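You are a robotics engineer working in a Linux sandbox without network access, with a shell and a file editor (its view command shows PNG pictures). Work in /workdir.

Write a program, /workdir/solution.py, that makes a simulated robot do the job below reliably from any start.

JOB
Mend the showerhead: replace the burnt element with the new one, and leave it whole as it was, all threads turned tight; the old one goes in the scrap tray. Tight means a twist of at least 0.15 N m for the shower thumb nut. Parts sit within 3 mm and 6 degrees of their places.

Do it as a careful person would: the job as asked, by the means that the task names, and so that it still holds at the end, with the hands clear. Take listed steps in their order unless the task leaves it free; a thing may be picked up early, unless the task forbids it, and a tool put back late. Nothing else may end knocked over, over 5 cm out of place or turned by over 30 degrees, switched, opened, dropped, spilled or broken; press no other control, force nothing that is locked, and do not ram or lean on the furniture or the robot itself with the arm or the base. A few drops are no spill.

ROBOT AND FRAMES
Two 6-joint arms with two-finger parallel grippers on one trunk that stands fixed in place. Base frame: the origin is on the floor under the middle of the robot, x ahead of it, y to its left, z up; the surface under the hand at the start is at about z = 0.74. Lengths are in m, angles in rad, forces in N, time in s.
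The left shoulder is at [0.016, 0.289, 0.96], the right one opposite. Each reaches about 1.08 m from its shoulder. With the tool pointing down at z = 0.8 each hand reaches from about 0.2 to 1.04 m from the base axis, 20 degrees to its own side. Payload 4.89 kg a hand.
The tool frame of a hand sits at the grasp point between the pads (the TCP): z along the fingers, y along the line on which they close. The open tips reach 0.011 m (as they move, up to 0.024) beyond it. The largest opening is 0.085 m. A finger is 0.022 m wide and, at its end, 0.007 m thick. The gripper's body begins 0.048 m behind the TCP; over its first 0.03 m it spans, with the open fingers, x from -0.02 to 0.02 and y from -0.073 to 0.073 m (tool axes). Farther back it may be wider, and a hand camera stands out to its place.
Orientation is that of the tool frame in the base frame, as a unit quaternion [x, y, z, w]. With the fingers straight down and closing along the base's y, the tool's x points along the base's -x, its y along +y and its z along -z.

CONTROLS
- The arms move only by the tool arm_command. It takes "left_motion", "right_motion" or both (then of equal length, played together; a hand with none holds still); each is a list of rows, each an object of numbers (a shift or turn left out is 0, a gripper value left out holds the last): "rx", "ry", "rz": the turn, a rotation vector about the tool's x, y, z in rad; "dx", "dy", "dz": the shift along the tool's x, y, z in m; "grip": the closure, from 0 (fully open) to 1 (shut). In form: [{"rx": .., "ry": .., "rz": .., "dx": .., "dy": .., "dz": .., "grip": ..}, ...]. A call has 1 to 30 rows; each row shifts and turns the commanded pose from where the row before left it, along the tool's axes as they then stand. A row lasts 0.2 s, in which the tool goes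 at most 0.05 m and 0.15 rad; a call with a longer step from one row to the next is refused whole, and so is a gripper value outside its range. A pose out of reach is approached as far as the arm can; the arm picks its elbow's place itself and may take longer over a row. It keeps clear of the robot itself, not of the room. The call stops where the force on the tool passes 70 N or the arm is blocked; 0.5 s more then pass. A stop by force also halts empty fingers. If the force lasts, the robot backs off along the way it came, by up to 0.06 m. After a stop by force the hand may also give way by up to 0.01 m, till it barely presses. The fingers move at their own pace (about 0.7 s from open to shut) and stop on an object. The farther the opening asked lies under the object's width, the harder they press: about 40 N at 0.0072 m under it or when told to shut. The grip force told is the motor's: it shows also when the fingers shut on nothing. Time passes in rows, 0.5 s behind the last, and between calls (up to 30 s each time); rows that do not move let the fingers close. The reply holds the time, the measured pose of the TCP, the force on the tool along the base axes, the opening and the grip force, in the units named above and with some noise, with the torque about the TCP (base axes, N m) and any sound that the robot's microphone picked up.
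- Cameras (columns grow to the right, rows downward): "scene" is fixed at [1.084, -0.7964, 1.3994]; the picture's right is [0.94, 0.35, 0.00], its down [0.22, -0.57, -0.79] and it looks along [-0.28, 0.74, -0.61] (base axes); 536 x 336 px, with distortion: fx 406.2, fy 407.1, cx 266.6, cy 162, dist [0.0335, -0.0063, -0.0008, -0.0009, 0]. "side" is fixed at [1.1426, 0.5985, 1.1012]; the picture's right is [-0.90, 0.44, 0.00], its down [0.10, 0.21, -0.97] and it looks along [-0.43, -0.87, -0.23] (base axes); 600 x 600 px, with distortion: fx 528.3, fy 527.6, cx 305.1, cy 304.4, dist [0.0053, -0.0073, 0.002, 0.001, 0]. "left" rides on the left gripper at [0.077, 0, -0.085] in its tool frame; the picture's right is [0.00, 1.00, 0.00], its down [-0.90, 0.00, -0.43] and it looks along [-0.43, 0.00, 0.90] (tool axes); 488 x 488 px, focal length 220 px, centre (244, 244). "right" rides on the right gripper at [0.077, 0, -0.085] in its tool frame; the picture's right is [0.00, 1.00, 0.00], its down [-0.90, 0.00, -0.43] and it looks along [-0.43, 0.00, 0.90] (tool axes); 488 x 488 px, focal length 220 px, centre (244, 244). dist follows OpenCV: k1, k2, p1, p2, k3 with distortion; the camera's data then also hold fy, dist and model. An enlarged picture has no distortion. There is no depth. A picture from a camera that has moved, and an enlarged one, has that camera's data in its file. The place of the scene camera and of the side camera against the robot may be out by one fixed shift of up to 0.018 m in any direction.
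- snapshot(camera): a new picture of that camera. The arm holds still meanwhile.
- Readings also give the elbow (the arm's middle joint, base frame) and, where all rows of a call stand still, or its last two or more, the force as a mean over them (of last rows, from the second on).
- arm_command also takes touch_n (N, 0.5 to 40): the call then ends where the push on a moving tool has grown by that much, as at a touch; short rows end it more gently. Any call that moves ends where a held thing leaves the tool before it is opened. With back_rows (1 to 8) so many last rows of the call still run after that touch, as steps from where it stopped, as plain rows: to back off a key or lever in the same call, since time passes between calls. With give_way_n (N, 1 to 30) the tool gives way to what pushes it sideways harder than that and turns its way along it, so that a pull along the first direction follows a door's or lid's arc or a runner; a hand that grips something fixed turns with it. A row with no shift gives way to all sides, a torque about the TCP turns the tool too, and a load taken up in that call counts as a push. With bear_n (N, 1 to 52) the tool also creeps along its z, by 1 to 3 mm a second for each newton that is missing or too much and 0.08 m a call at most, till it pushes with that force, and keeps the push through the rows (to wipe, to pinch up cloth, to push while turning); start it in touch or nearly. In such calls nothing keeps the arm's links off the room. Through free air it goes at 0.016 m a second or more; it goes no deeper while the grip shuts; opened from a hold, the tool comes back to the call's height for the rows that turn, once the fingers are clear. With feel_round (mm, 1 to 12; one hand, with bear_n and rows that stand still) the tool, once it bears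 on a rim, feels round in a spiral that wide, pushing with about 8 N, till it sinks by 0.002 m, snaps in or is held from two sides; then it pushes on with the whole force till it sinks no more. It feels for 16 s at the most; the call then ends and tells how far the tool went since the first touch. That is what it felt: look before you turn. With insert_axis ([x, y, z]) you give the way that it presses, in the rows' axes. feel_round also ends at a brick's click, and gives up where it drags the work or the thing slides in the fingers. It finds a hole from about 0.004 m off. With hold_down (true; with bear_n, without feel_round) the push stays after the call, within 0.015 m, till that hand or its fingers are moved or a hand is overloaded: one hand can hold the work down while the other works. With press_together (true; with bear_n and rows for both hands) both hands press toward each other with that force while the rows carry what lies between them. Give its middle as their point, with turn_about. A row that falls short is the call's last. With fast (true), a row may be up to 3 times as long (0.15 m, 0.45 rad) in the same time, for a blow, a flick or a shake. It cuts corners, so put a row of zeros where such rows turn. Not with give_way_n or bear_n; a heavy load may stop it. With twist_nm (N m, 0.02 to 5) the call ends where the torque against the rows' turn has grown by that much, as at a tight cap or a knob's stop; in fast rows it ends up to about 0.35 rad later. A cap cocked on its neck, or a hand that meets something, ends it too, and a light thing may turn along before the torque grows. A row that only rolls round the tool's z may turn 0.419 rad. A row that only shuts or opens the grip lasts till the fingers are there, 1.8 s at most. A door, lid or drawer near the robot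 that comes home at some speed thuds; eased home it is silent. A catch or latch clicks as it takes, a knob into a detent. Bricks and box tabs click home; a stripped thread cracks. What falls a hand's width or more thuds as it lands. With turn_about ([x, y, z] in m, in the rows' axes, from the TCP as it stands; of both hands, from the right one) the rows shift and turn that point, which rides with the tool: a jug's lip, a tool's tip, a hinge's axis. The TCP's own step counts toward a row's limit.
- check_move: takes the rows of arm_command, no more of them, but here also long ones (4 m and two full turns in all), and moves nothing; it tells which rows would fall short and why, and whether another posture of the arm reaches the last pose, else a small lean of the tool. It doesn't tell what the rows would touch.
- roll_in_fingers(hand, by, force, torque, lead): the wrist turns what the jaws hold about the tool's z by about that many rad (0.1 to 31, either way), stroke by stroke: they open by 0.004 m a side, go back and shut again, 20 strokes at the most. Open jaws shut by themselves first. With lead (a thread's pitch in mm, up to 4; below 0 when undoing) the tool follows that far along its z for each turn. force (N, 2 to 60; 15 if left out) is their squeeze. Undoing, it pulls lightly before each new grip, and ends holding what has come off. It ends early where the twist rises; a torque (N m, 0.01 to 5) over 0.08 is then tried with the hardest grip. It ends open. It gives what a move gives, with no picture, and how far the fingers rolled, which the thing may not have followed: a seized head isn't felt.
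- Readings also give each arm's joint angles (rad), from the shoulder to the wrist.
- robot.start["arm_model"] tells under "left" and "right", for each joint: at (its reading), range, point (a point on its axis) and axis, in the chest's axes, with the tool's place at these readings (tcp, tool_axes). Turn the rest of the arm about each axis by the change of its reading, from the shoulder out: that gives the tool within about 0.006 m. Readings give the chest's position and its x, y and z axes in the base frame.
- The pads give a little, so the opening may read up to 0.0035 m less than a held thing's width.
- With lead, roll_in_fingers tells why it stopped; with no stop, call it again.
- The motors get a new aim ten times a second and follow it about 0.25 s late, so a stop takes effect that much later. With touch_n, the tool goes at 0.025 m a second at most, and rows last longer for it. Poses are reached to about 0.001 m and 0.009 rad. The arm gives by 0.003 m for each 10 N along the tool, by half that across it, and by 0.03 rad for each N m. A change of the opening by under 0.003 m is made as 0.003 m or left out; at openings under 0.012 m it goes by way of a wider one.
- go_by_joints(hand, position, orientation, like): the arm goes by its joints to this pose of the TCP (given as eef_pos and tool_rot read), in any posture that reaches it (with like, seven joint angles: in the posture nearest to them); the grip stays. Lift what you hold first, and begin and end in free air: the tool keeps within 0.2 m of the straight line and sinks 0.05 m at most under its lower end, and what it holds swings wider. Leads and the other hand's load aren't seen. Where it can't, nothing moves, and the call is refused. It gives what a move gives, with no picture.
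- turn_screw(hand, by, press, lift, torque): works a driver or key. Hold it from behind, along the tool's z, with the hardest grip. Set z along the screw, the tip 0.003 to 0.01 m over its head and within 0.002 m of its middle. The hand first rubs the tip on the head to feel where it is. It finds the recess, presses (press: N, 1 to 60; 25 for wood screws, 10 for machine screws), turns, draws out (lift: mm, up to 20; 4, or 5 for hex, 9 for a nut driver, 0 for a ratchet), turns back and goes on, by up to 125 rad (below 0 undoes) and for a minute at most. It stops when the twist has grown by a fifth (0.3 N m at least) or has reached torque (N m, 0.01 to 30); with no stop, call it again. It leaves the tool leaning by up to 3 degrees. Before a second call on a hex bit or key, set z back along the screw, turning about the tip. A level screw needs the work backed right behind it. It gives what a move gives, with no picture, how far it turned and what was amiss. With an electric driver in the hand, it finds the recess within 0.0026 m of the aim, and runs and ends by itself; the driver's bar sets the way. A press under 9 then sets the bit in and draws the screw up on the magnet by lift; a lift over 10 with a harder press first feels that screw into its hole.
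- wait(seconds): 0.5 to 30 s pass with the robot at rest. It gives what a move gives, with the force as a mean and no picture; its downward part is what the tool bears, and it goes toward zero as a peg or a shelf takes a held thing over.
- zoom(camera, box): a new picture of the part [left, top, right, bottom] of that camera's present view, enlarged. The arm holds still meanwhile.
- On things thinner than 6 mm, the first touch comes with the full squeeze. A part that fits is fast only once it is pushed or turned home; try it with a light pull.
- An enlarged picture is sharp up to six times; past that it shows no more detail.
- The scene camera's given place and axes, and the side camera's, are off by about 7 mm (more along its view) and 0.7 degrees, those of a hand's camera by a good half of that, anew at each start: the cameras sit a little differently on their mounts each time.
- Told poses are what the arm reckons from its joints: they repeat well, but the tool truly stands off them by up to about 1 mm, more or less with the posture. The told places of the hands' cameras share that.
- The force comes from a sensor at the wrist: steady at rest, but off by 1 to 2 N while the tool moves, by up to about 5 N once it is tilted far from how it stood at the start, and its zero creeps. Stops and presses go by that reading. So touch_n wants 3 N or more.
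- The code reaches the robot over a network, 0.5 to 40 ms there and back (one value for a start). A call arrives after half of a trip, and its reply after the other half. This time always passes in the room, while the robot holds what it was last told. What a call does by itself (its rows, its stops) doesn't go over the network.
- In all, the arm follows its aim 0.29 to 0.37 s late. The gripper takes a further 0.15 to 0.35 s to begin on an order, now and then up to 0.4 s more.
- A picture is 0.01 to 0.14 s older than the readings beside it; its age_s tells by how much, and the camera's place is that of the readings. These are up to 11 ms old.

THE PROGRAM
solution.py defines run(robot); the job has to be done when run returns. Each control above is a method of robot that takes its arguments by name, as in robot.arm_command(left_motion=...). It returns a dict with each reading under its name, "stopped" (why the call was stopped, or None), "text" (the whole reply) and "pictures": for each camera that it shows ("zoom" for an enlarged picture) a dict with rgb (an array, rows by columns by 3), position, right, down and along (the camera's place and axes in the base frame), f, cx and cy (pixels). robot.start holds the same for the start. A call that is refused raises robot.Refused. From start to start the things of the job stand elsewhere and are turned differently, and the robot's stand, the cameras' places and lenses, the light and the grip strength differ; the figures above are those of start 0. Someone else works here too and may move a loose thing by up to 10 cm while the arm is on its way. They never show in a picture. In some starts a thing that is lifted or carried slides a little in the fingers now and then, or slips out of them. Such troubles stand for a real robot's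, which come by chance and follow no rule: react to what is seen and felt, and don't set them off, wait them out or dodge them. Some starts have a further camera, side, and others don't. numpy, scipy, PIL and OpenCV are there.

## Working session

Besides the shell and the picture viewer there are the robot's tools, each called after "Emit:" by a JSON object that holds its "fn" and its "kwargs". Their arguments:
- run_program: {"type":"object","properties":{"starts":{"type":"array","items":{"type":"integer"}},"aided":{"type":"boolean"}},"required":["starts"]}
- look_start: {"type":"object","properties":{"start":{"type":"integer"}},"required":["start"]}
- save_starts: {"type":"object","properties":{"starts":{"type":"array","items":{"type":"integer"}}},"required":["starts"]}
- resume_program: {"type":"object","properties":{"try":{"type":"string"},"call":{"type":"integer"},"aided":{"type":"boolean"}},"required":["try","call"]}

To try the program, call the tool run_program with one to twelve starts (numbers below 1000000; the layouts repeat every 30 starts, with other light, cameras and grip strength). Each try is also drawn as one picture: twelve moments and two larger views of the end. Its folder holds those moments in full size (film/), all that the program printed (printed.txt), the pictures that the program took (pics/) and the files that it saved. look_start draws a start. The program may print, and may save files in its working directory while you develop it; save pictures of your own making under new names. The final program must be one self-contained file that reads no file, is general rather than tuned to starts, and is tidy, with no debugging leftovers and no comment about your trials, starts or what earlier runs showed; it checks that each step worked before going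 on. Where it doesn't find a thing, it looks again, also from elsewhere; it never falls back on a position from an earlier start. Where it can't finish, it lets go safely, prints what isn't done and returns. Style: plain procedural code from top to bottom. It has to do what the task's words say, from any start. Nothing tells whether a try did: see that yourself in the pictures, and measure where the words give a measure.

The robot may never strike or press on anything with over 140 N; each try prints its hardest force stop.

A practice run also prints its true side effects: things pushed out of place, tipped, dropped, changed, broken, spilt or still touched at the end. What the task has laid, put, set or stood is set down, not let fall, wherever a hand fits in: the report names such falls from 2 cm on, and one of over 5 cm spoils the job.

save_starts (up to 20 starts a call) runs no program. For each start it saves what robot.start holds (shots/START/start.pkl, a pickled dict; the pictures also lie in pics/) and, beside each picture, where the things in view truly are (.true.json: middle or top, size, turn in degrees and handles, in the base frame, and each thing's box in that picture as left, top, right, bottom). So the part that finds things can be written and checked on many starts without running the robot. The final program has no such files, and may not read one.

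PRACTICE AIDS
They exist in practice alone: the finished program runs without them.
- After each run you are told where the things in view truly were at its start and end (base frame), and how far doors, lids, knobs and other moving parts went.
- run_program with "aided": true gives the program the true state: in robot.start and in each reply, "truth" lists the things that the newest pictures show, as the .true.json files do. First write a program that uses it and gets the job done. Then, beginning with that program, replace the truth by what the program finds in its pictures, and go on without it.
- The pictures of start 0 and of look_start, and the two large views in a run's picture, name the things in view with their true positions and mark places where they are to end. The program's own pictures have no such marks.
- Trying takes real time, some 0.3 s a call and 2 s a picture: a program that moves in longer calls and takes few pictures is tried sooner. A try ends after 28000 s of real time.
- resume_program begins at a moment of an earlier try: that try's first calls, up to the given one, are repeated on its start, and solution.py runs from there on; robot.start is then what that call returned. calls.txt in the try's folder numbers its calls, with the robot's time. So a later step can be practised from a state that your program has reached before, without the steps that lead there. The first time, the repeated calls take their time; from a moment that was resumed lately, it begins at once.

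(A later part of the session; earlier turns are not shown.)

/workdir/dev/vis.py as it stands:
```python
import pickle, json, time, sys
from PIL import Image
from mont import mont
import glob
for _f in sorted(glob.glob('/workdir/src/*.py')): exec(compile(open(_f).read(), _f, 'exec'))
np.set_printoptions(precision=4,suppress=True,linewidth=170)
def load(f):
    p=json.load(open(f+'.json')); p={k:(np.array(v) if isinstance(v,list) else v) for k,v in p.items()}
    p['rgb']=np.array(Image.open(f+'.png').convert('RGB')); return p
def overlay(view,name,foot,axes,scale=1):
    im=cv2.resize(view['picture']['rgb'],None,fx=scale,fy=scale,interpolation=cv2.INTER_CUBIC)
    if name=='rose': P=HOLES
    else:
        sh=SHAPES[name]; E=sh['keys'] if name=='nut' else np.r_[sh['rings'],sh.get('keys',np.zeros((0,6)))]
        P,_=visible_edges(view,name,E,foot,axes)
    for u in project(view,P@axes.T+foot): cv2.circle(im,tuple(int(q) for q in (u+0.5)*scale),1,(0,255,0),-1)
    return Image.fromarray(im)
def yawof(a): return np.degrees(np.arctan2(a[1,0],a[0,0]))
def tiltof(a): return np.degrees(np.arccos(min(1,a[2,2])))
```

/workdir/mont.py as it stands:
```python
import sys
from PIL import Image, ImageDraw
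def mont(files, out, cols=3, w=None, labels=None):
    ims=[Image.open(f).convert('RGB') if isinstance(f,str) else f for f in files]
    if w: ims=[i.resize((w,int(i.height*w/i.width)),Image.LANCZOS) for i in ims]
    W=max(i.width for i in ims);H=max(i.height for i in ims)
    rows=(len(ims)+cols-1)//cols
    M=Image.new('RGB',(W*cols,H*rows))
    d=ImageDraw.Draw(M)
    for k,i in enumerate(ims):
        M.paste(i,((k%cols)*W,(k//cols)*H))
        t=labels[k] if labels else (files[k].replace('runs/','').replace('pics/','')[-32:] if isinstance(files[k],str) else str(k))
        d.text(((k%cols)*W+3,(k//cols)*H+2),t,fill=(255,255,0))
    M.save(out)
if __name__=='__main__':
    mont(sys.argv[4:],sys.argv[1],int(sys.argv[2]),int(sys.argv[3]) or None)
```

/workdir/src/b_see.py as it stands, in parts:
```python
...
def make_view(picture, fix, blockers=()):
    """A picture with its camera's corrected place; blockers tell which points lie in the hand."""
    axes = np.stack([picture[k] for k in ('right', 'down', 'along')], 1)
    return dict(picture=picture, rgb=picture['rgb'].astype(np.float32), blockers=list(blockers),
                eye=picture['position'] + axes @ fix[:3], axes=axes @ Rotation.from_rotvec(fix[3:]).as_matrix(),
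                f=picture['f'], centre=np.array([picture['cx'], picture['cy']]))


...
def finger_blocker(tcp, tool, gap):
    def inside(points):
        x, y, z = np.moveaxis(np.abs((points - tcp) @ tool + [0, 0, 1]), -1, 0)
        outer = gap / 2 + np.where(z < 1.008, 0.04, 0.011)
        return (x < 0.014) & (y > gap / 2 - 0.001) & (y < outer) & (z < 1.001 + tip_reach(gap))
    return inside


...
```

Emit:
{"fn": "run_program", "kwargs": {"starts": [0,2,12], "aided": true}}

```text
start 0: the program ran to its end; ended at 507 s after 404 calls; force stops 0; side effects: none; picture: runs/013_start0/film.png
truly, at the start (base frame, m): showerhead body middle [0.86, -0.098, 0.802], turned 105.0 degrees; new element middle [0.822, -0.428, 0.764], turned 159.0 degrees; spray rose middle [0.869, -0.133, 0.814], turned 105.0 degrees; red sealing washer middle [0.869, -0.133, 0.848], turned 105.0 degrees; shower thumb nut middle [0.869, -0.133, 0.859], turned 105.0 degrees; shower scrap top [0.735, 0.09, 0.752], turned 90.0 degrees; showerhead leaflet middle [0.548, -0.112, 0.873], turned 90.0 degrees; scrap tray middle [0.735, 0.09, 0.759], turned 90.0 degrees; repair board middle [0.82, -0.2, 0.744], turned 90.0 degrees
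truly, at the end (base frame, m): showerhead body middle [0.858, -0.097, 0.802], turned 106.0 degrees; new element middle [0.868, -0.133, 0.794], turned -75.0 degrees; spray rose middle [0.868, -0.133, 0.814], turned 107.0 degrees; red sealing washer middle [0.707, -0.22, 0.75], turned 113.0 degrees; shower thumb nut middle [0.711, -0.405, 0.756], turned -32.0 degrees; burnt element middle [0.734, 0.089, 0.768], turned -91.0 degrees; shower scrap top [0.735, 0.09, 0.752], turned 90.0 degrees
[417] trouble: the washer is not seen in the fingers as it was taken
[442] trouble: the washer has tilted in the fingers
[468] trouble: the washer has tilted in the fingers
[492] trouble: the washer is not seen in the fingers as it was taken
[507] not done: fit the washer; fit the nut; check that it is whole; scrap the burnt element
end at 506.9 calls 404

start 2: the program ran to its end; ended at 579 s after 468 calls; force stops 0; side effects: none; picture: runs/013_start2/film.png
truly, at the start (base frame, m): showerhead body middle [0.769, -0.102, 0.802], turned 76.0 degrees; new element middle [0.745, -0.263, 0.764], turned 64.0 degrees; spray rose middle [0.76, -0.138, 0.814], turned 76.0 degrees; red sealing washer middle [0.76, -0.138, 0.848], turned 76.0 degrees; shower thumb nut middle [0.76, -0.138, 0.859], turned 76.0 degrees; shower scrap top [0.704, 0.242, 0.752], turned 90.0 degrees; showerhead leaflet middle [0.501, -0.075, 0.873], turned 91.0 degrees; scrap tray middle [0.704, 0.242, 0.759], turned 90.0 degrees; repair board middle [0.787, -0.049, 0.744], turned 90.0 degrees
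truly, at the end (base frame, m): showerhead body middle [0.77, -0.102, 0.802], turned 76.0 degrees; new element middle [0.762, -0.138, 0.794], turned 76.0 degrees; spray rose middle [0.762, -0.138, 0.814], turned 75.0 degrees; red sealing washer middle [0.877, -0.383, 0.75], turned 67.0 degrees; shower thumb nut middle [0.782, -0.362, 0.756], turned -71.0 degrees; burnt element middle [0.682, -0.024, 0.764], turned 90.0 degrees; shower scrap top [0.705, 0.242, 0.752], turned 90.0 degrees
[290] trouble: go_by_joints was refused: it found no way there; nothing moved
[298] trouble: go_by_joints was refused: it found no way there; nothing moved
[306] trouble: go_by_joints was refused: it found no way there; nothing moved
[462] trouble: the washer has tilted in the fingers
[488] trouble: the washer has tilted in the fingers
[535] trouble: the washer does not go down the rod
[566] trouble: the washer has tilted in the fingers
[579] not done: fit the washer; fit the nut; check that it is whole; scrap the burnt element
end at 579.4 calls 465

start 12: the program ran to its end; ended at 120 s after 77 calls; force stops 0; side effects: none; picture: runs/013_start12/film.png
truly, at the start (base frame, m): showerhead body middle [0.884, -0.11, 0.802], turned 125.0 degrees; new element middle [0.83, -0.35, 0.764], turned -57.0 degrees; spray rose middle [0.906, -0.141, 0.814], turned 125.0 degrees; red sealing washer middle [0.906, -0.141, 0.848], turned 125.0 degrees; shower thumb nut middle [0.906, -0.141, 0.859], turned 125.0 degrees; shower scrap top [0.74, 0.11, 0.752], turned 90.0 degrees; showerhead leaflet middle [0.55, -0.219, 0.873], turned 91.0 degrees; scrap tray middle [0.74, 0.11, 0.759], turned 90.0 degrees
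truly, at the end (base frame, m): showerhead body middle [0.884, -0.112, 0.802], turned 125.0 degrees; new element middle [0.83, -0.35, 0.764], turned -57.0 degrees; spray rose middle [0.905, -0.143, 0.814], turned 125.0 degrees; red sealing washer middle [0.905, -0.143, 0.848], turned 125.0 degrees; shower thumb nut middle [0.905, -0.143, 0.859], turned 125.0 degrees; shower scrap top [0.74, 0.11, 0.752], turned 90.0 degrees; showerhead leaflet middle [0.55, -0.219, 0.873], turned 91.0 degrees
[35] trouble: the showerhead is out of reach
[61] trouble: the showerhead is out of reach
[88] trouble: the showerhead is out of reach
[114] trouble: the showerhead is out of reach
[120] not done: measure the showerhead; take off the nut; take off the washer; take off the rose; take off the spreader; take off the chamber; take off the burnt element; fit the new element; fit the chamber; fit the spreader; fit the rose; fit the washer; fit the nut; check that it is whole; scrap the burnt element
end at 120.2 calls 77
```

```bash
cd /workdir && grep -E "fit |fix|##" runs/013_start0/log.txt | cut -c1-190
```

```text
  11.4 c7   fit rose q 0.80 [ 869.4 -137.8  775.2] moved [  3.4 -16.2  -6.8] yaw 14.6 tilt 0.4 err [ 0.4 -4.8 -6.8] yaw 105 tilt 0 t 0.7
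  23.5 c16   fit rose q 0.88 [ 866.5 -137.2  775.1] moved [-2.9  0.6 -7.4] yaw 14.6 tilt 0.3 err [-2.5 -4.2 -6.9] yaw 105 tilt 0 t 0.2
  26.8 c19   fit rose q 0.88 [ 871.7 -130.6  775.2] moved [ 2.2  7.2 -7.2] yaw 14.6 tilt 0.4 err [ 2.7  2.4 -6.8] yaw 105 tilt 0 t 0.3
  31.8 c22   fit rose q 1.00 [ 869.8 -138.1  774.5] moved [ 0.4 -0.4 -7.9] yaw 14.6 tilt 0.4 err [ 0.8 -5.1 -7.5] yaw 105 tilt 0 t 0.3
  34.1 c25   fit rose q 0.88 [ 869.8 -137.9  775.1] moved [ 0.4 -0.1 -7.3] yaw 14.6 tilt 0.4 err [ 0.8 -4.9 -6.9] yaw 105 tilt 0 t 0.2
  34.1    fix [ 0.   0.7 -8.2  5.2 -3.   0.7] [ 869.  -133.9  782.4] rms 0.22 level 0.7484
  34.1 ## done: measure the showerhead
  42.2 c31   fit rose q 0.88 [ 868.7 -133.8  782.4] moved [-0.4  0.1  0. ] yaw 14.5 tilt 0.0 err [-0.3 -0.8  0.4] yaw 105 tilt 0 t 0.1
  43.9 c34   fit nut q 0.61 [ 868.8 -133.6  851.4] moved [0.1 0.2 0. ] yaw -1.2 tilt 0.0 err [-0.2 -0.6  0.4] yaw 105 tilt 0 t 0.2
 103.9 c59   fit rose q 0.66 [ 868.6 -133.4  782.3] moved [-0.1  0.4 -0.2] yaw 15.8 tilt 0.2 err [ 0.6 -0.4  0.3] yaw 106 tilt 0 t 0.0
 121.1 c70   fit nut q 0.70 [ 711.1 -405.2  748.4] moved [-0.9  1.1  0. ] yaw 13.3 tilt 0.0 err [ 0.1 -0.2  0.4] yaw -32 tilt 0 t 0.2
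 121.1 ## done: take off the nut
 129.2 c76   fit rose q 0.93 [ 868.4 -133.8  782.4] moved [-0.3  0.   0. ] yaw 15.7 tilt 0.0 err [ 0.4 -0.8  0.4] yaw 106 tilt 0 t 0.1
 130.9 c79   fit washer q 0.59 [ 868.5 -134.1  846.4] moved [ 0.1 -0.4 -0. ] yaw -4.7 tilt 0.0 err [ 0.5 -1.1  0.4] yaw 106 tilt 0 t 0.1
 147.9 c95   fit washer q 0.73 [ 709.9 -221.4  748.4] moved [-0.4  0.3 -0. ] yaw -3.0 tilt 0.0 err [ 0.9 -0.4  0.4] yaw 107 tilt 0 t 0.1
 147.9 ## done: take off the washer
 155.9 c101   fit rose q 0.96 [ 867.6 -133.5  782.4] moved [-0.8  0.2 -0. ] yaw 15.8 tilt 0.0 err [-0.4 -0.5  0.4] yaw 106 tilt 0 t 0.1
 157.7 c104   fit rose q 0.95 [ 867.6 -133.6  782.4] moved [ 0. -0. -0.] yaw 15.8 tilt 0.0 err [-0.4 -0.6  0.4] yaw 106 tilt 0 t 0.1
 174.9 c120   fit rose q 0.99 [ 893.  -319.7  748.4] moved [-0.8  0.  -0. ] yaw 16.1 tilt 0.0 err [-0.  -0.7  0.4] yaw 106 tilt 0 t 0.1
 174.9 ## done: take off the rose
 182.7 c126   fit body q 0.81 [ 868.3 -133.9  748.4] moved [ 0.7 -0.4  0. ] yaw 79.0 tilt 0.0  t 0.2
 184.5 c129   fit spreader q 0.89 [ 868.2 -134.1  818.4] moved [-0.1 -0.1  0. ] yaw 0.0 tilt 0.0 err [ 0.2 -1.1  0.4] yaw 106 tilt 0 t 0.1
 202.6 c145   fit spreader q 0.78 [719.2 -58.2 748.4] moved [-0.6  0.3  0. ] yaw 0.0 tilt 0.0 err [ 0.2 -0.2  0.4] yaw 110 tilt 0 t 0.1
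 202.6 ## done: take off the spreader
 210.5 c151   fit body q 0.76 [ 868.4 -133.7  748.4] moved [0.1 0.2 0. ] yaw 45.3 tilt 0.0  t 0.2
 212.3 c154   fit chamber q 0.50 [ 868.2 -134.1  778.4] moved [-0.2 -0.4  0. ] yaw 0.0 tilt 0.0 err [ 0.2 -1.1  0.4] yaw 106 tilt 0 t 0.1
 232.6 c170   fit chamber q 0.53 [ 747.6 -314.7  748.4] moved [-0.2 -0.2  0. ] yaw 0.0 tilt 0.0 err [ 0.6 -1.7  0.4] yaw 105 tilt 0 t 0.1
 232.6 ## done: take off the chamber
 240.4 c176   fit body q 0.81 [ 868.4 -133.8  748.4] moved [ 0.  -0.1 -0. ] yaw -71.5 tilt 0.0  t 0.2
 242.2 c179   fit burnt element q 0.60 [ 868.6 -134.   778.4] moved [ 0.3 -0.2  0. ] yaw -73.2 tilt 0.0 err [ 0.6 -1.   0.4] yaw 106 tilt 0 t 0.3
 266.9 ## done: take off the burnt element
 275.1 c201   fit new element q 0.37 [855.3 -66.  748.4] moved [  8.3 -17.6   0. ] yaw -75.7 tilt 0.0 err [ 33.3 362.    0.4] yaw 159 tilt 0 t 0.4
 280.6 c204   fit new element q 0.66 [ 822.4 -428.7  748.4] moved [2.  3.2 0. ] yaw -21.0 tilt 0.0 err [ 0.4 -0.7  0.4] yaw 159 tilt 0 t 0.4
 301.1 c214   fit new element q 0.83 [ 867.8 -208.7  868.9] moved [-0.6 -0.1  0.4] yaw 111.4 tilt 0.8 err [-0.2 -0.7  0.9] yaw -69 tilt 0 t 0.3
 303.0 c217   fit body q 0.91 [ 868.4 -133.9  748.4] moved [ 0.  -0.1 -0. ] yaw -74.2 tilt 0.0  t 0.1
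 305.0 c220   fit new element q 0.84 [ 868.  -133.3  868.4] moved [-0.1  0.1  0.2] yaw 105.4 tilt 0.2 err [ 0.  -0.3  1.4] yaw -75 tilt 0 t 0.3
 317.2 c227   fit new element q 0.63 [ 868.2 -133.9  778.4] moved [-0.2 -0.1  0. ] yaw -74.4 tilt 0.0 err [ 0.2 -0.9  0.4] yaw -75 tilt 0 t 0.3
 317.2 ## done: fit the new element
 320.1 c230   fit chamber q 0.61 [ 747.3 -314.4  748.4] moved [-0.3  0.3  0. ] yaw 0.3 tilt 0.0 err [ 0.3 -1.4  0.4] yaw 105 tilt 0 t 0.1
 331.3 c240   fit chamber q 0.87 [ 867.3 -213.9  868.9] moved [-0.6  0.5  0.7] yaw 0.0 tilt 0.2 err [ 0.3 -0.9  0.9] yaw 105 tilt 0 t 0.1
 333.0 c243   fit body q 0.95 [ 868.7 -133.7  748.4] moved [ 0.3  0.2 -0. ] yaw -74.8 tilt 0.0  t 0.2
 335.2 c246   fit chamber q 0.76 [ 868.1 -134.2  867.8] moved [-0.3 -0.4 -0.4] yaw -0.4 tilt 1.1 err [-0.9 -1.2  0.8] yaw 105 tilt 0 t 0.1
 347.2 c253   fit chamber q 0.57 [ 868.6 -134.3  778.4] moved [-0.1 -0.6  0. ] yaw 0.0 tilt 0.0 err [-0.4 -1.3  0.4] yaw 105 tilt 0 t 0.1
 347.2 ## done: fit the chamber
 349.7 c256   fit spreader q 0.77 [719.2 -58.1 748.4] moved [-0.  0.  0.] yaw 0.0 tilt 0.0 err [ 0.2 -0.1  0.4] yaw 110 tilt 0 t 0.1
 361.2 c266   fit spreader q 0.77 [ 867.9 -210.1  879.8] moved [-1.  -0.6 -0.5] yaw -0.4 tilt 0.9 err [-0.1 -1.1 -0.2] yaw 111 tilt 0 t 0.1
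 362.9 c269   fit body q 0.87 [ 868.3 -133.6  748.4] moved [-0.4  0.   0. ] yaw -0.3 tilt 0.0  t 0.2
 365.1 c272   fit spreader q 0.83 [ 868.3 -132.7  881.4] moved [-0.4  0.8  1.1] yaw -1.3 tilt 1.2 err [-0.7 -0.7  1.4] yaw 111 tilt 0 t 0.1
 366.8 c275   fit spreader q 0.87 [ 868.8 -133.7  881.4] moved [ 0.5 -0.1  0.2] yaw -1.2 tilt 1.4 err [-0.2 -0.7  1.4] yaw 111 tilt 0 t 0.1
 376.1 c281   fit spreader q 0.87 [ 869.2 -133.8  818.4] moved [ 0.8 -0.2  0. ] yaw 0.0 tilt 0.0 err [ 0.2 -0.8  0.4] yaw 111 tilt 0 t 0.1
 376.1 ## done: fit the spreader
 378.6 c284   fit rose q 0.98 [ 892.8 -319.8  748.4] moved [-0.1 -0.1 -0. ] yaw 16.1 tilt 0.0 err [-0.2 -0.8  0.4] yaw 106 tilt 0 t 0.1
 388.5 c294   fit rose q 0.68 [ 867.  -243.4  868.6] moved [-0.9  0.1  0.2] yaw 16.3 tilt 0.1 err [-0.  -0.4  0.6] yaw 106 tilt 0 t 0.1
 390.2 c297   fit body q 0.88 [ 868.3 -133.5  748.4] moved [-0.1  0.1  0. ] yaw -19.6 tilt 0.0  t 0.2
 392.4 c300   fit rose q 0.70 [ 868.2 -133.6  868.2] moved [ 0.1 -0.1 -0.2] yaw 16.3 tilt 0.2 err [ 0.2 -0.6  0.2] yaw 106 tilt 0 t 0.1
 403.3 c306   fit rose q 0.96 [ 868.2 -133.9  782.4] moved [-0.  -0.4  0. ] yaw 16.6 tilt 0.0 err [ 0.2 -0.9  0.4] yaw 107 tilt 0 t 0.0
 403.3 ## done: fit the rose
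 405.9 c309   fit washer q 0.70 [ 709.6 -221.4  748.4] moved [-0.3  0.1 -0. ] yaw 1.2 tilt 0.0 err [ 0.6 -0.4  0.4] yaw 107 tilt 0 t 0.1
 416.6 c319   fit washer q 0.43 [ 866.1 -196.9  877.9] moved [-1.7 -0.   0.2] yaw 1.9 tilt 2.1 err [-0.9 -0.9  0.9] yaw 112 tilt 2 t 0.1
 416.6 ## trouble: the washer is not seen in the fingers as it was taken
 426.8 c328   fit washer q 0.75 [ 709.6 -220.8  748.4] moved [-0.4  0.5 -0. ] yaw -3.4 tilt 0.0 err [ 0.6 -0.8  0.4] yaw 112 tilt 0 t 0.1
 436.9 c338   fit washer q 0.48 [ 867.6 -198.4  878.6] moved [-0.2 -0.9 -0.2] yaw -5.9 tilt 2.5 err [ 0.6 -1.4 -0.4] yaw 113 tilt 2 t 0.1
 438.6 c341   fit rose q 0.98 [ 868.2 -133.9  782.4] moved [-0.1 -0.3 -0. ] yaw 16.6 tilt 0.0 err [ 0.2 -0.9  0.4] yaw 107 tilt 0 t 0.1
 440.5 c344   fit washer q 0.49 [ 866.4 -134.2  878.2] moved [-1.3 -0.4 -0.4] yaw -8.2 tilt 2.5 err [-0.6 -1.2  0.2] yaw 113 tilt 1 t 0.1
 442.2 c347   fit washer q 0.50 [ 868.4 -133.4  878.1] moved [0.3 0.2 0.1] yaw -9.0 tilt 4.0 err [-0.6 -1.4  0.1] yaw 113 tilt 1 t 0.1
 442.2 ## trouble: the washer has tilted in the fingers
 454.1 c356   fit washer q 0.72 [ 708.9 -221.3  748.4] moved [ 0.8  0.8 -0. ] yaw -1.4 tilt 0.0 err [ 0.9 -1.3  0.4] yaw 113 tilt 0 t 0.1
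 464.2 c366   fit washer q 0.46 [ 866.2 -198.1  878.1] moved [-1.4 -0.5 -0.3] yaw -4.8 tilt 2.2 err [-0.8 -1.1  0.1] yaw 112 tilt 1 t 0.1
 465.9 c369   fit rose q 0.99 [ 868.3 -133.9  782.4] moved [ 0.1 -0.1 -0. ] yaw 16.6 tilt 0.0 err [ 0.3 -0.9  0.4] yaw 107 tilt 0 t 0.1
 467.9 c372   fit washer q 0.49 [ 868.2 -134.6  877.6] moved [ 0.  -0.2  0.1] yaw -4.9 tilt 4.1 err [-0.8 -1.6 -0.4] yaw 112 tilt 0 t 0.1
 467.9 ## trouble: the washer has tilted in the fingers
 478.2 c381   fit washer q 0.76 [ 708.1 -220.8  748.4] moved [ 0.8  0.7 -0. ] yaw -1.9 tilt 0.0 err [ 0.1 -0.8  0.4] yaw 113 tilt 0 t 0.1
 488.3 c391   fit washer q 0.51 [ 867.7 -198.1  878.4] moved [-0.1 -1.  -0.6] yaw 3.3 tilt 2.1 err [ 0.7 -2.1 -0.6] yaw 113 tilt 1 t 0.1
 490.0 c394   fit rose q 0.99 [ 868.3 -133.8  782.4] moved [-0.   0.1  0. ] yaw 16.6 tilt 0.0 err [ 0.3 -0.8  0.4] yaw 107 tilt 0 t 0.1
 492.1 c397   fit washer q 0.44 [ 868.2 -133.8  878.3] moved [ 0.2  0.4 -0. ] yaw 3.1 tilt 3.1 err [ 1.2 -1.8  0.3] yaw 113 tilt 1 t 0.1
 492.1 ## trouble: the washer is not seen in the fingers as it was taken
 506.9 ## not done: fit the washer; fit the nut; check that it is whole; scrap the burnt element
```

```bash
cd /workdir && sed -n 1,32p runs/013_start12/log.txt | cut -c1-260; grep -B3 "refused" runs/013_start2/log.txt | cut -c1-200 | head; ls runs/013_start0/pics | head -8
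```

```text
   2.7 c1 arm 10 l [ 499.9  450.4 1120.2] [ 0. -0.] F [ 0.  -0.2  0. ] Mz 0.0 gap 0.0852
   5.0 c2 arm 8 r [ 759.3 -149.2 1158.2] [0.  0.1] F [ 0.5  0.2 -0.1] Mz -0.02 gap 0.0852
   5.9 c3 go_ 0 r [ 759.4 -149.6 1158.1] [-0.  0.] F [ 0.  -0.1  0.5] Mz -0.03 gap 0.0852
   9.1 c5 arm 12 r [ 885.3 -128.3  903.2] [-90.    0.2] F [ 0.5 -0.8  0.2] Mz -0.01 gap 0.0852
  10.0 c6 go_ 0 r [ 885.8 -127.6  903. ] [-89.9   0.2] F [0.3 0.  0.8] Mz -0.01 gap 0.0852
  10.0 c7   fit rose q 0.81 [ 908.5 -144.3  774.8] moved [ 23.1 -16.7  -7.2] yaw -9.9 tilt 0.2 err [ 2.5 -3.3 -7.2] yaw 125 tilt 0 t 0.7
  12.2 c8 arm 1 r [ 885.8 -127.6  903. ] [-89.9   0.2] F [ 0.3 -0.3  0.8] Mz -0.01 gap 0.0552
  15.7 c9 arm 14 r [ 914.5 -143.4  903.1] [ 17.9 -17.5] F [ 0.  -0.3 -0.5] Mz 0.02 gap 0.0552
  16.6 c10 go_ 0 r [ 913.7 -142.8  903.2] [ 17.9 -17.5] F [-0.1 -0.1 -0.1] Mz 0.0 gap 0.0552
  18.8 c11 arm 8 touch_n r [ 914.  -142.4  880.4] [ 17.9 -17.5] F [-0.6 -0.8  0.4] Mz 0.03 gap 0.0552
  21.5 c12 arm 5 r [ 891.4 -150.2  880.2] [ 17.9 -17.1] F [-0.1 -0.7 -0.5] Mz 0.04 gap 0.0556
  22.4 c13 arm 1 r [ 891.4 -150.   902.8] [ 17.9 -17.1] F [ 0.4 -0.2 -0.9] Mz 0.01 gap 0.0556
  25.9 c14 arm 14 r [ 885.7 -151.6  902.8] [-89.8  -0. ] F [-0.3 -0.4  0.1] Mz -0.02 gap 0.0556
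  26.8 c15 go_ 0 r [ 885.8 -151.8  903. ] [-89.8  -0. ] F [ 0.2 -0.8  0.1] Mz -0.01 gap 0.0556
  26.8 c16   fit rose q 0.08 [ 895.7 -139.6  789.4] moved [10.2 12.2  7.4] yaw -16.9 tilt 0.5 err [-9.3  1.4  7.4] yaw 125 tilt 0 t 0.1
  30.0 c17 arm 12 r [ 760.1 -150.  1156.8] [ 0.1 -0.1] F [ 0.3 -0.3  0.1] Mz -0.01 gap 0.0556
  30.9 c18 go_ 0 r [ 759.4 -149.7 1157.6] [-0.  0.] F [ 0.3 -0.2  0.4] Mz -0.01 gap 0.0556
  34.1 c20 arm 12 r [ 885.3 -128.3  903.9] [-90.   -0.1] F [-0.1 -0.3  0.7] Mz -0.02 gap 0.0556
  35.0 c21 go_ 0 r [ 885.5 -128.4  903.4] [-89.8  -0.1] F [0.1 0.  0.5] Mz -0.01 gap 0.0556
  35.0 c22   fit rose q 0.75 [ 908.4 -144.6  774.8] moved [ 22.7 -16.3  -7.2] yaw -10.1 tilt 0.1 err [ 3.4 -3.6 -7.2] yaw 125 tilt 0 t 0.8
  35.0 ## trouble: the showerhead is out of reach
  36.6 c23 arm 1 r [ 897.1 -148.   902.9] [-89.8   0. ] F [-0.1 -0.1  0.1] Mz 0.0 gap 0.0556
  37.5 c24 go_ 0 r [ 897.2 -148.3  903. ] [-89.8  -0.1] F [ 0.1 -0.4 -0.1] Mz 0.0 gap 0.0556
  37.5 c25   fit rose q 0.88 [ 908.3 -145.1  774.8] moved [-0.1 -0.5 -7.2] yaw -10.1 tilt 0.1 err [ 3.3 -4.1 -7.2] yaw 125 tilt 0 t 0.1
  38.5 c26 arm 1 r [ 897.2 -148.3  903. ] [-89.8  -0.1] F [-0.1 -0.5  0.1] Mz -0.01 gap 0.0556
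  42.0 c27 arm 14 r [ 914.  -143.6  903.1] [ 18.  -17.2] F [-0.2 -0.4  0.1] Mz 0.02 gap 0.0556
  42.9 c28 go_ 0 r [ 913.8 -143.4  903. ] [ 18.  -17.1] F [-0.5  0.2  0. ] Mz 0.01 gap 0.0556
  45.2 c29 arm 8 touch_n r [ 914.  -143.5  880.6] [ 18.  -17.1] F [-0.4  0.3 -0.1] Mz -0.02 gap 0.0556
  47.9 c30 arm 5 r [ 891.4 -150.5  880.1] [ 18.1 -17. ] F [-0.7  0.5 -0.3] Mz 0.01 gap 0.0556
  48.8 c31 arm 1 r [ 891.5 -150.5  902.7] [ 18.1 -17. ] F [-0.6 -0.1 -0.4] Mz -0.02 gap 0.0556
  52.3 c32 arm 14 r [ 886.  -152.1  902.8] [-90.1  -0.1] F [0.1 0.1 0.2] Mz 0.0 gap 0.0556
  53.1 c33 go_ 0 r [ 886.  -152.1  902.9] [-90.   -0.1] F [0.1 0.3 0.4] Mz -0.01 gap 0.0556
 286.5 c205 arm 1 r [647.3 235.7 902.5] [-90.   0.] F [-0.1  0.1  1.2] Mz 0.02 gap 0.0407
 289.2 c206 arm 30 r [672.5 248.7 902.1] [-15.7  -0.1] F [-0.4  0.3  1. ] Mz 0.01 gap 0.0407 right hand out of reach, approached as far as the arm can: row 10 (row 10: joint 3 at its end (1 is at the 
 290.0 c207 arm 1 r [670.3 246.7 901.7] [-8.4  0. ] F [ 0.4  0.2 -0.1] Mz 0.01 gap 0.0407
 290.0 ## trouble: go_by_joints was refused: it found no way there; nothing moved
--
 294.2 c211   fit new element q 0.50 [730.8 284.5 747.7] moved [-4.  -0.4 -0. ] yaw 0.5 tilt 0.0 err [-14.2 547.5  -0.3] yaw 64 tilt 0 t 0.4
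 295.5 c212 arm 1 r [668.5 215.9 903. ] [-89.9   0.1] F [0.2 0.6 0.8] Mz 0.0 gap 0.0407
 298.1 c213 arm 30 r [686.9 236.1 902.4] [-13.6  -0.1] F [-0.8  0.1  0.1] Mz 0.0 gap 0.0407 right hand out of reach, approached as far as the arm can: row 10 (row 10: joint 3 at its end (1 is at the s
 298.1 ## trouble: go_by_joints was refused: it found no way there; nothing moved
--
000_left.json
000_left.png
000_right.json
000_right.png
000_scene.json
000_scene.png
000_side.json
000_side.png
```

```bash
cd /workdir && cat >> dev/vis.py <<'E'
import os
def fits_of(run):
    F=pickle.load(open(f'/workdir/runs/{run}/fits.pkl','rb'))
    files=sorted(f for f in glob.glob(f'/workdir/runs/{run}/pics/*.png') if not os.path.basename(f).startswith('000_'))
    files.sort(key=lambda f:int(os.path.basename(f).split('_')[0]))
    assert len(files)==len(F),(len(files),len(F))
    for e,f in zip(F,files): e['file']=f; e['run']=run
    return F
def view_of(e):
    pic=dict(e['pic'],rgb=np.array(Image.open(e['file']).convert('RGB')))
    return make_view(pic,e['fix'],[finger_blocker(*e['pose'],e['gap'])])
E
cat > dev/show.py <<'E'
from vis import *
# show.py run n n n ... [run n n ...]
ims=[];lab=[]
for a in sys.argv[1:]:
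    if '_' in a: F={e['n']:e for e in fits_of(a)}; continue
    e=F[int(a)]; v=view_of(e)
    if e['fits']:
        f=e['fits'][-1]; ims.append(overlay(v,f['name'],*f['result'][:2])); lab.append(f"{e['run']} {a} {f['name']} q{f['result'][2]:.2f}")
    else: ims.append(Image.fromarray(v['picture']['rgb'])); lab.append(a)
mont(ims,'m.png',4,0,lab)
E
grep -E "fit (washer|new|chamber|nut)|##" runs/013_start2/log.txt | cut -c1-170 | tail -42; python3 dev/show.py 013_start0 79 95 319 344 154 170 240 34 70 179 204 227; grep -A14 "fit washer q" runs/013_start2/log.txt | grep touch | tail -12 | cut -c1-120
```

```text
 290.0 ## trouble: go_by_joints was refused: it found no way there; nothing moved
 294.2 c211   fit new element q 0.50 [730.8 284.5 747.7] moved [-4.  -0.4 -0. ] yaw 0.5 tilt 0.0 err [-14.2 547.5  -0.3] yaw 64 tilt 0 t 0.4
 298.1 ## trouble: go_by_joints was refused: it found no way there; nothing moved
 301.4 c216   fit new element q 0.48 [729.4 284.7 747.7] moved [-1.4  0.2  0. ] yaw 1.8 tilt 0.0 err [-15.6 547.7  -0.3] yaw 64 tilt 0 t 0.3
 306.4 ## trouble: go_by_joints was refused: it found no way there; nothing moved
 310.7 c223   fit new element q 0.44 [736.3 281.2 747.7] moved [ 6.9 -3.5 -0. ] yaw -1.4 tilt 0.0 err [ -8.7 544.2  -0.3] yaw 64 tilt 0 t 0.3
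 319.4 c229   fit new element q 0.38 [793.3 -33.3 747.7] moved [ 3.8 17.5  0. ] yaw -11.0 tilt 0.0 err [ 48.3 229.7  -0.3] yaw 64 tilt 0 t 0.4
 322.5 c232   fit new element q 0.70 [ 745.7 -262.6  747.7] moved [ 2.1 -0.1  0. ] yaw 63.4 tilt 0.0 err [ 0.7  0.4 -0.3] yaw 64 tilt 0 t 0.4
 334.1 c242   fit new element q 0.88 [ 762.  -213.8  867.4] moved [ 0.7 -0.5 -0.8] yaw 90.1 tilt 1.4 err [-0.   0.2  0.4] yaw 90 tilt 1 t 0.3
 338.4 c248   fit new element q 0.86 [ 762.1 -137.9  867.5] moved [ 0.   0.3 -0.4] yaw 76.8 tilt 1.1 err [0.1 0.1 0.5] yaw 76 tilt 1 t 0.3
 350.9 c255   fit new element q 0.65 [ 762.9 -138.4  777.7] moved [ 0.3 -0.2  0. ] yaw 77.2 tilt 0.0 err [ 0.9 -0.4 -0.3] yaw 76 tilt 0 t 0.4
 350.9 ## done: fit the new element
 353.8 c258   fit chamber q 0.61 [ 857.  -279.8  747.7] moved [0.1 0.2 0. ] yaw -0.1 tilt 0.0 err [ 1.  -0.8 -0.3] yaw 76 tilt 0 t 0.1
 365.4 c268   fit chamber q 0.83 [ 763.2 -218.4  868. ] moved [ 0.9 -0.2  0.7] yaw -0.0 tilt 0.2 err [ 1.2 -0.4  0. ] yaw 75 tilt 0 t 0.1
 369.6 c274   fit chamber q 0.78 [ 762.4 -137.8  867.6] moved [ 0.1  0.3 -0. ] yaw 0.5 tilt 0.8 err [0.4 0.2 0.6] yaw 75 tilt 0 t 0.1
 381.9 c281   fit chamber q 0.59 [ 762.7 -138.8  777.7] moved [ 0.4 -0.4  0. ] yaw 0.0 tilt 0.0 err [ 0.7 -0.8 -0.3] yaw 75 tilt 0 t 0.1
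 381.9 ## done: fit the chamber
 410.0 ## done: fit the spreader
 439.8 ## done: fit the rose
 442.8 c334   fit washer q 0.84 [ 873.  -384.   747.7] moved [-0.1  0.2 -0. ] yaw 1.2 tilt 0.0 err [ 1.  -0.  -0.3] yaw 75 tilt 0 t 0.1
 454.1 c344   fit washer q 0.51 [ 764.8 -202.7  876.7] moved [ 1.9 -0.7 -0.6] yaw 5.3 tilt 2.9 err [ 1.8 -1.7 -0.3] yaw 69 tilt 6 t 0.1
 458.1 c350   fit washer q 0.51 [ 763.1 -139.   876.4] moved [ 0.2 -0.8 -0.5] yaw 8.5 tilt 2.7 err [ 2.1 -3.  -1.6] yaw 69 tilt 6 t 0.1
 460.0 c353   fit washer q 0.61 [ 763.8 -137.1  877.1] moved [0.5 0.4 0.5] yaw 9.4 tilt 4.7 err [ 2.8 -2.1 -0.9] yaw 69 tilt 6 t 0.1
 461.9 c356   fit washer q 0.61 [ 763.  -137.8  877.2] moved [-0.1  0.   0.2] yaw 9.2 tilt 4.0 err [ 2.  -1.8 -0.8] yaw 69 tilt 6 t 0.1
 461.9 ## trouble: the washer has tilted in the fingers
 472.8 c365   fit washer q 0.85 [ 874.1 -383.1  747.7] moved [-1.4  2.  -0. ] yaw 2.0 tilt 0.0 err [ 1.1 -0.1 -0.3] yaw 67 tilt 0 t 0.1
 484.0 c375   fit washer q 0.53 [ 763.  -202.2  877. ] moved [ 0.1 -0.4 -0.3] yaw 4.1 tilt 2.6 err [ 0.  -1.2 -0. ] yaw 67 tilt 1 t 0.1
 488.0 c381   fit washer q 0.57 [ 763.8 -138.   876.6] moved [0.1 0.1 0.4] yaw 3.4 tilt 2.9 err [-0.2 -1.  -0.4] yaw 67 tilt 1 t 0.1
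 488.0 ## trouble: the washer has tilted in the fingers
 499.1 c390   fit washer q 0.85 [ 875.3 -383.2  747.7] moved [ 0.8  0.5 -0. ] yaw 2.0 tilt 0.0 err [ 1.3 -0.2 -0.3] yaw 67 tilt 0 t 0.1
 510.1 c400   fit washer q 0.50 [ 763.5 -202.8  877.6] moved [ 0.2 -1.   0.1] yaw 1.8 tilt 2.0 err [ 0.5 -0.8 -0.4] yaw 67 tilt 3 t 0.1
 514.0 c406   fit washer q 0.60 [ 763.4 -138.3  877.2] moved [ 0.  -0.3 -0.4] yaw 2.9 tilt 2.7 err [ 0.4 -1.3 -0.8] yaw 67 tilt 3 t 0.1
 522.7 c415   fit washer q 0.65 [ 763.1 -137.1  877.1] moved [ 0.  -0.2 -0.2] yaw 2.9 tilt 2.3 err [ 0.1 -1.1 -0.9] yaw 67 tilt 3 t 0.1
 531.3 c424   fit washer q 0.58 [ 763.3 -139.2  876.9] moved [-0.2  0.1 -0. ] yaw 1.4 tilt 2.5 err [ 0.3 -1.2 -1.1] yaw 67 tilt 3 t 0.1
 535.1 ## trouble: the washer does not go down the rod
 547.0 c436   fit washer q 0.88 [ 876.3 -383.1  747.7] moved [ 1.   1.3 -0. ] yaw 1.8 tilt 0.0 err [ 1.3 -0.1 -0.3] yaw 67 tilt 0 t 0.1
 558.0 c446   fit washer q 0.51 [ 763.5 -202.7  877.4] moved [ 0.5 -1.  -0.4] yaw 3.3 tilt 3.0 err [ 0.5 -1.7 -0.6] yaw 67 tilt 4 t 0.1
 562.0 c452   fit washer q 0.54 [ 765.1 -138.   877.9] moved [1.6 0.  0.8] yaw 3.6 tilt 4.0 err [ 2.1 -1.  -0.1] yaw 67 tilt 4 t 0.1
 563.9 c455   fit washer q 0.55 [ 763.7 -138.2  877.2] moved [ 0.2 -0.5 -0.8] yaw 2.3 tilt 4.4 err [ 1.7 -2.2 -0.8] yaw 67 tilt 4 t 0.1
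 565.7 c458   fit washer q 0.60 [ 763.8 -137.8  877.7] moved [0.  0.4 0.5] yaw 2.4 tilt 4.1 err [ 1.8 -1.8 -0.3] yaw 67 tilt 4 t 0.1
 565.7 ## trouble: the washer has tilted in the fingers
 579.4 ## not done: fit the washer; fit the nut; check that it is whole; scrap the burnt element
 478.1 c370 arm 2 touch_n r [ 873.7 -382.8  773.1] [-90.   -0.1] F [-0.7  0.9  1.1] Mz 0.01 gap 0.0418
 494.4 c385 arm 7 touch_n r [ 874.2 -383.   773.5] [-90.   -0.1] F [-0.4 -0.2  2.1] Mz 0.0 gap 0.0173 stopped in row 7 (
 504.4 c395 arm 2 touch_n r [ 875.2 -382.8  773. ] [-90.   -0.1] F [-0.2  0.   2. ] Mz 0.01 gap 0.041
 516.7 c407 arm 12 touch_n r [ 763.4 -136.7  880.7] [-90.   -0.1] F [-0.8 -0.5  1.6] Mz 0.01 gap 0.0173 stopped in row 1
 517.8 c408 arm 5 touch_n r [ 763.4 -136.7  880.7] [-90.   -0.1] F [-0.5 -0.3  1.4] Mz 0.02 gap 0.0173 stopped in row 3 
 525.3 c416 arm 12 touch_n r [ 763.7 -134.9  880.6] [-90.   -0.1] F [-1.  -0.1  2.7] Mz 0.01 gap 0.0173 stopped in row 1
 526.4 c417 arm 5 touch_n r [ 763.7 -134.9  880.6] [-90.   -0.1] F [-0.5 -0.1  2.3] Mz 0.01 gap 0.0173 stopped in row 3 
 534.0 c425 arm 12 touch_n r [ 763.6 -137.4  880.4] [-90.   -0.1] F [-0.4  0.7  1.8] Mz 0.01 gap 0.0173 stopped in row 1
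 535.1 c426 arm 5 touch_n r [ 763.6 -137.4  880.4] [-90.   -0.1] F [-0.4  0.7  2. ] Mz 0.01 gap 0.0173 stopped in row 3 
 542.4 c431 arm 7 touch_n r [ 875.2 -382.6  772.5] [-90.   -0.1] F [-0.3  1.1  2. ] Mz 0.01 gap 0.0173 stopped in row 7 
 552.4 c441 arm 2 touch_n r [ 876.3 -382.9  773.1] [-90.   -0.1] F [-1.5  0.5  0.5] Mz 0.0 gap 0.041
 572.4 c462 arm 7 touch_n r [ 876.7 -383.1  772.5] [-90.   -0.1] F [0.4 0.1 1.2] Mz 0.0 gap 0.0173 stopped in row 7 (rig
```

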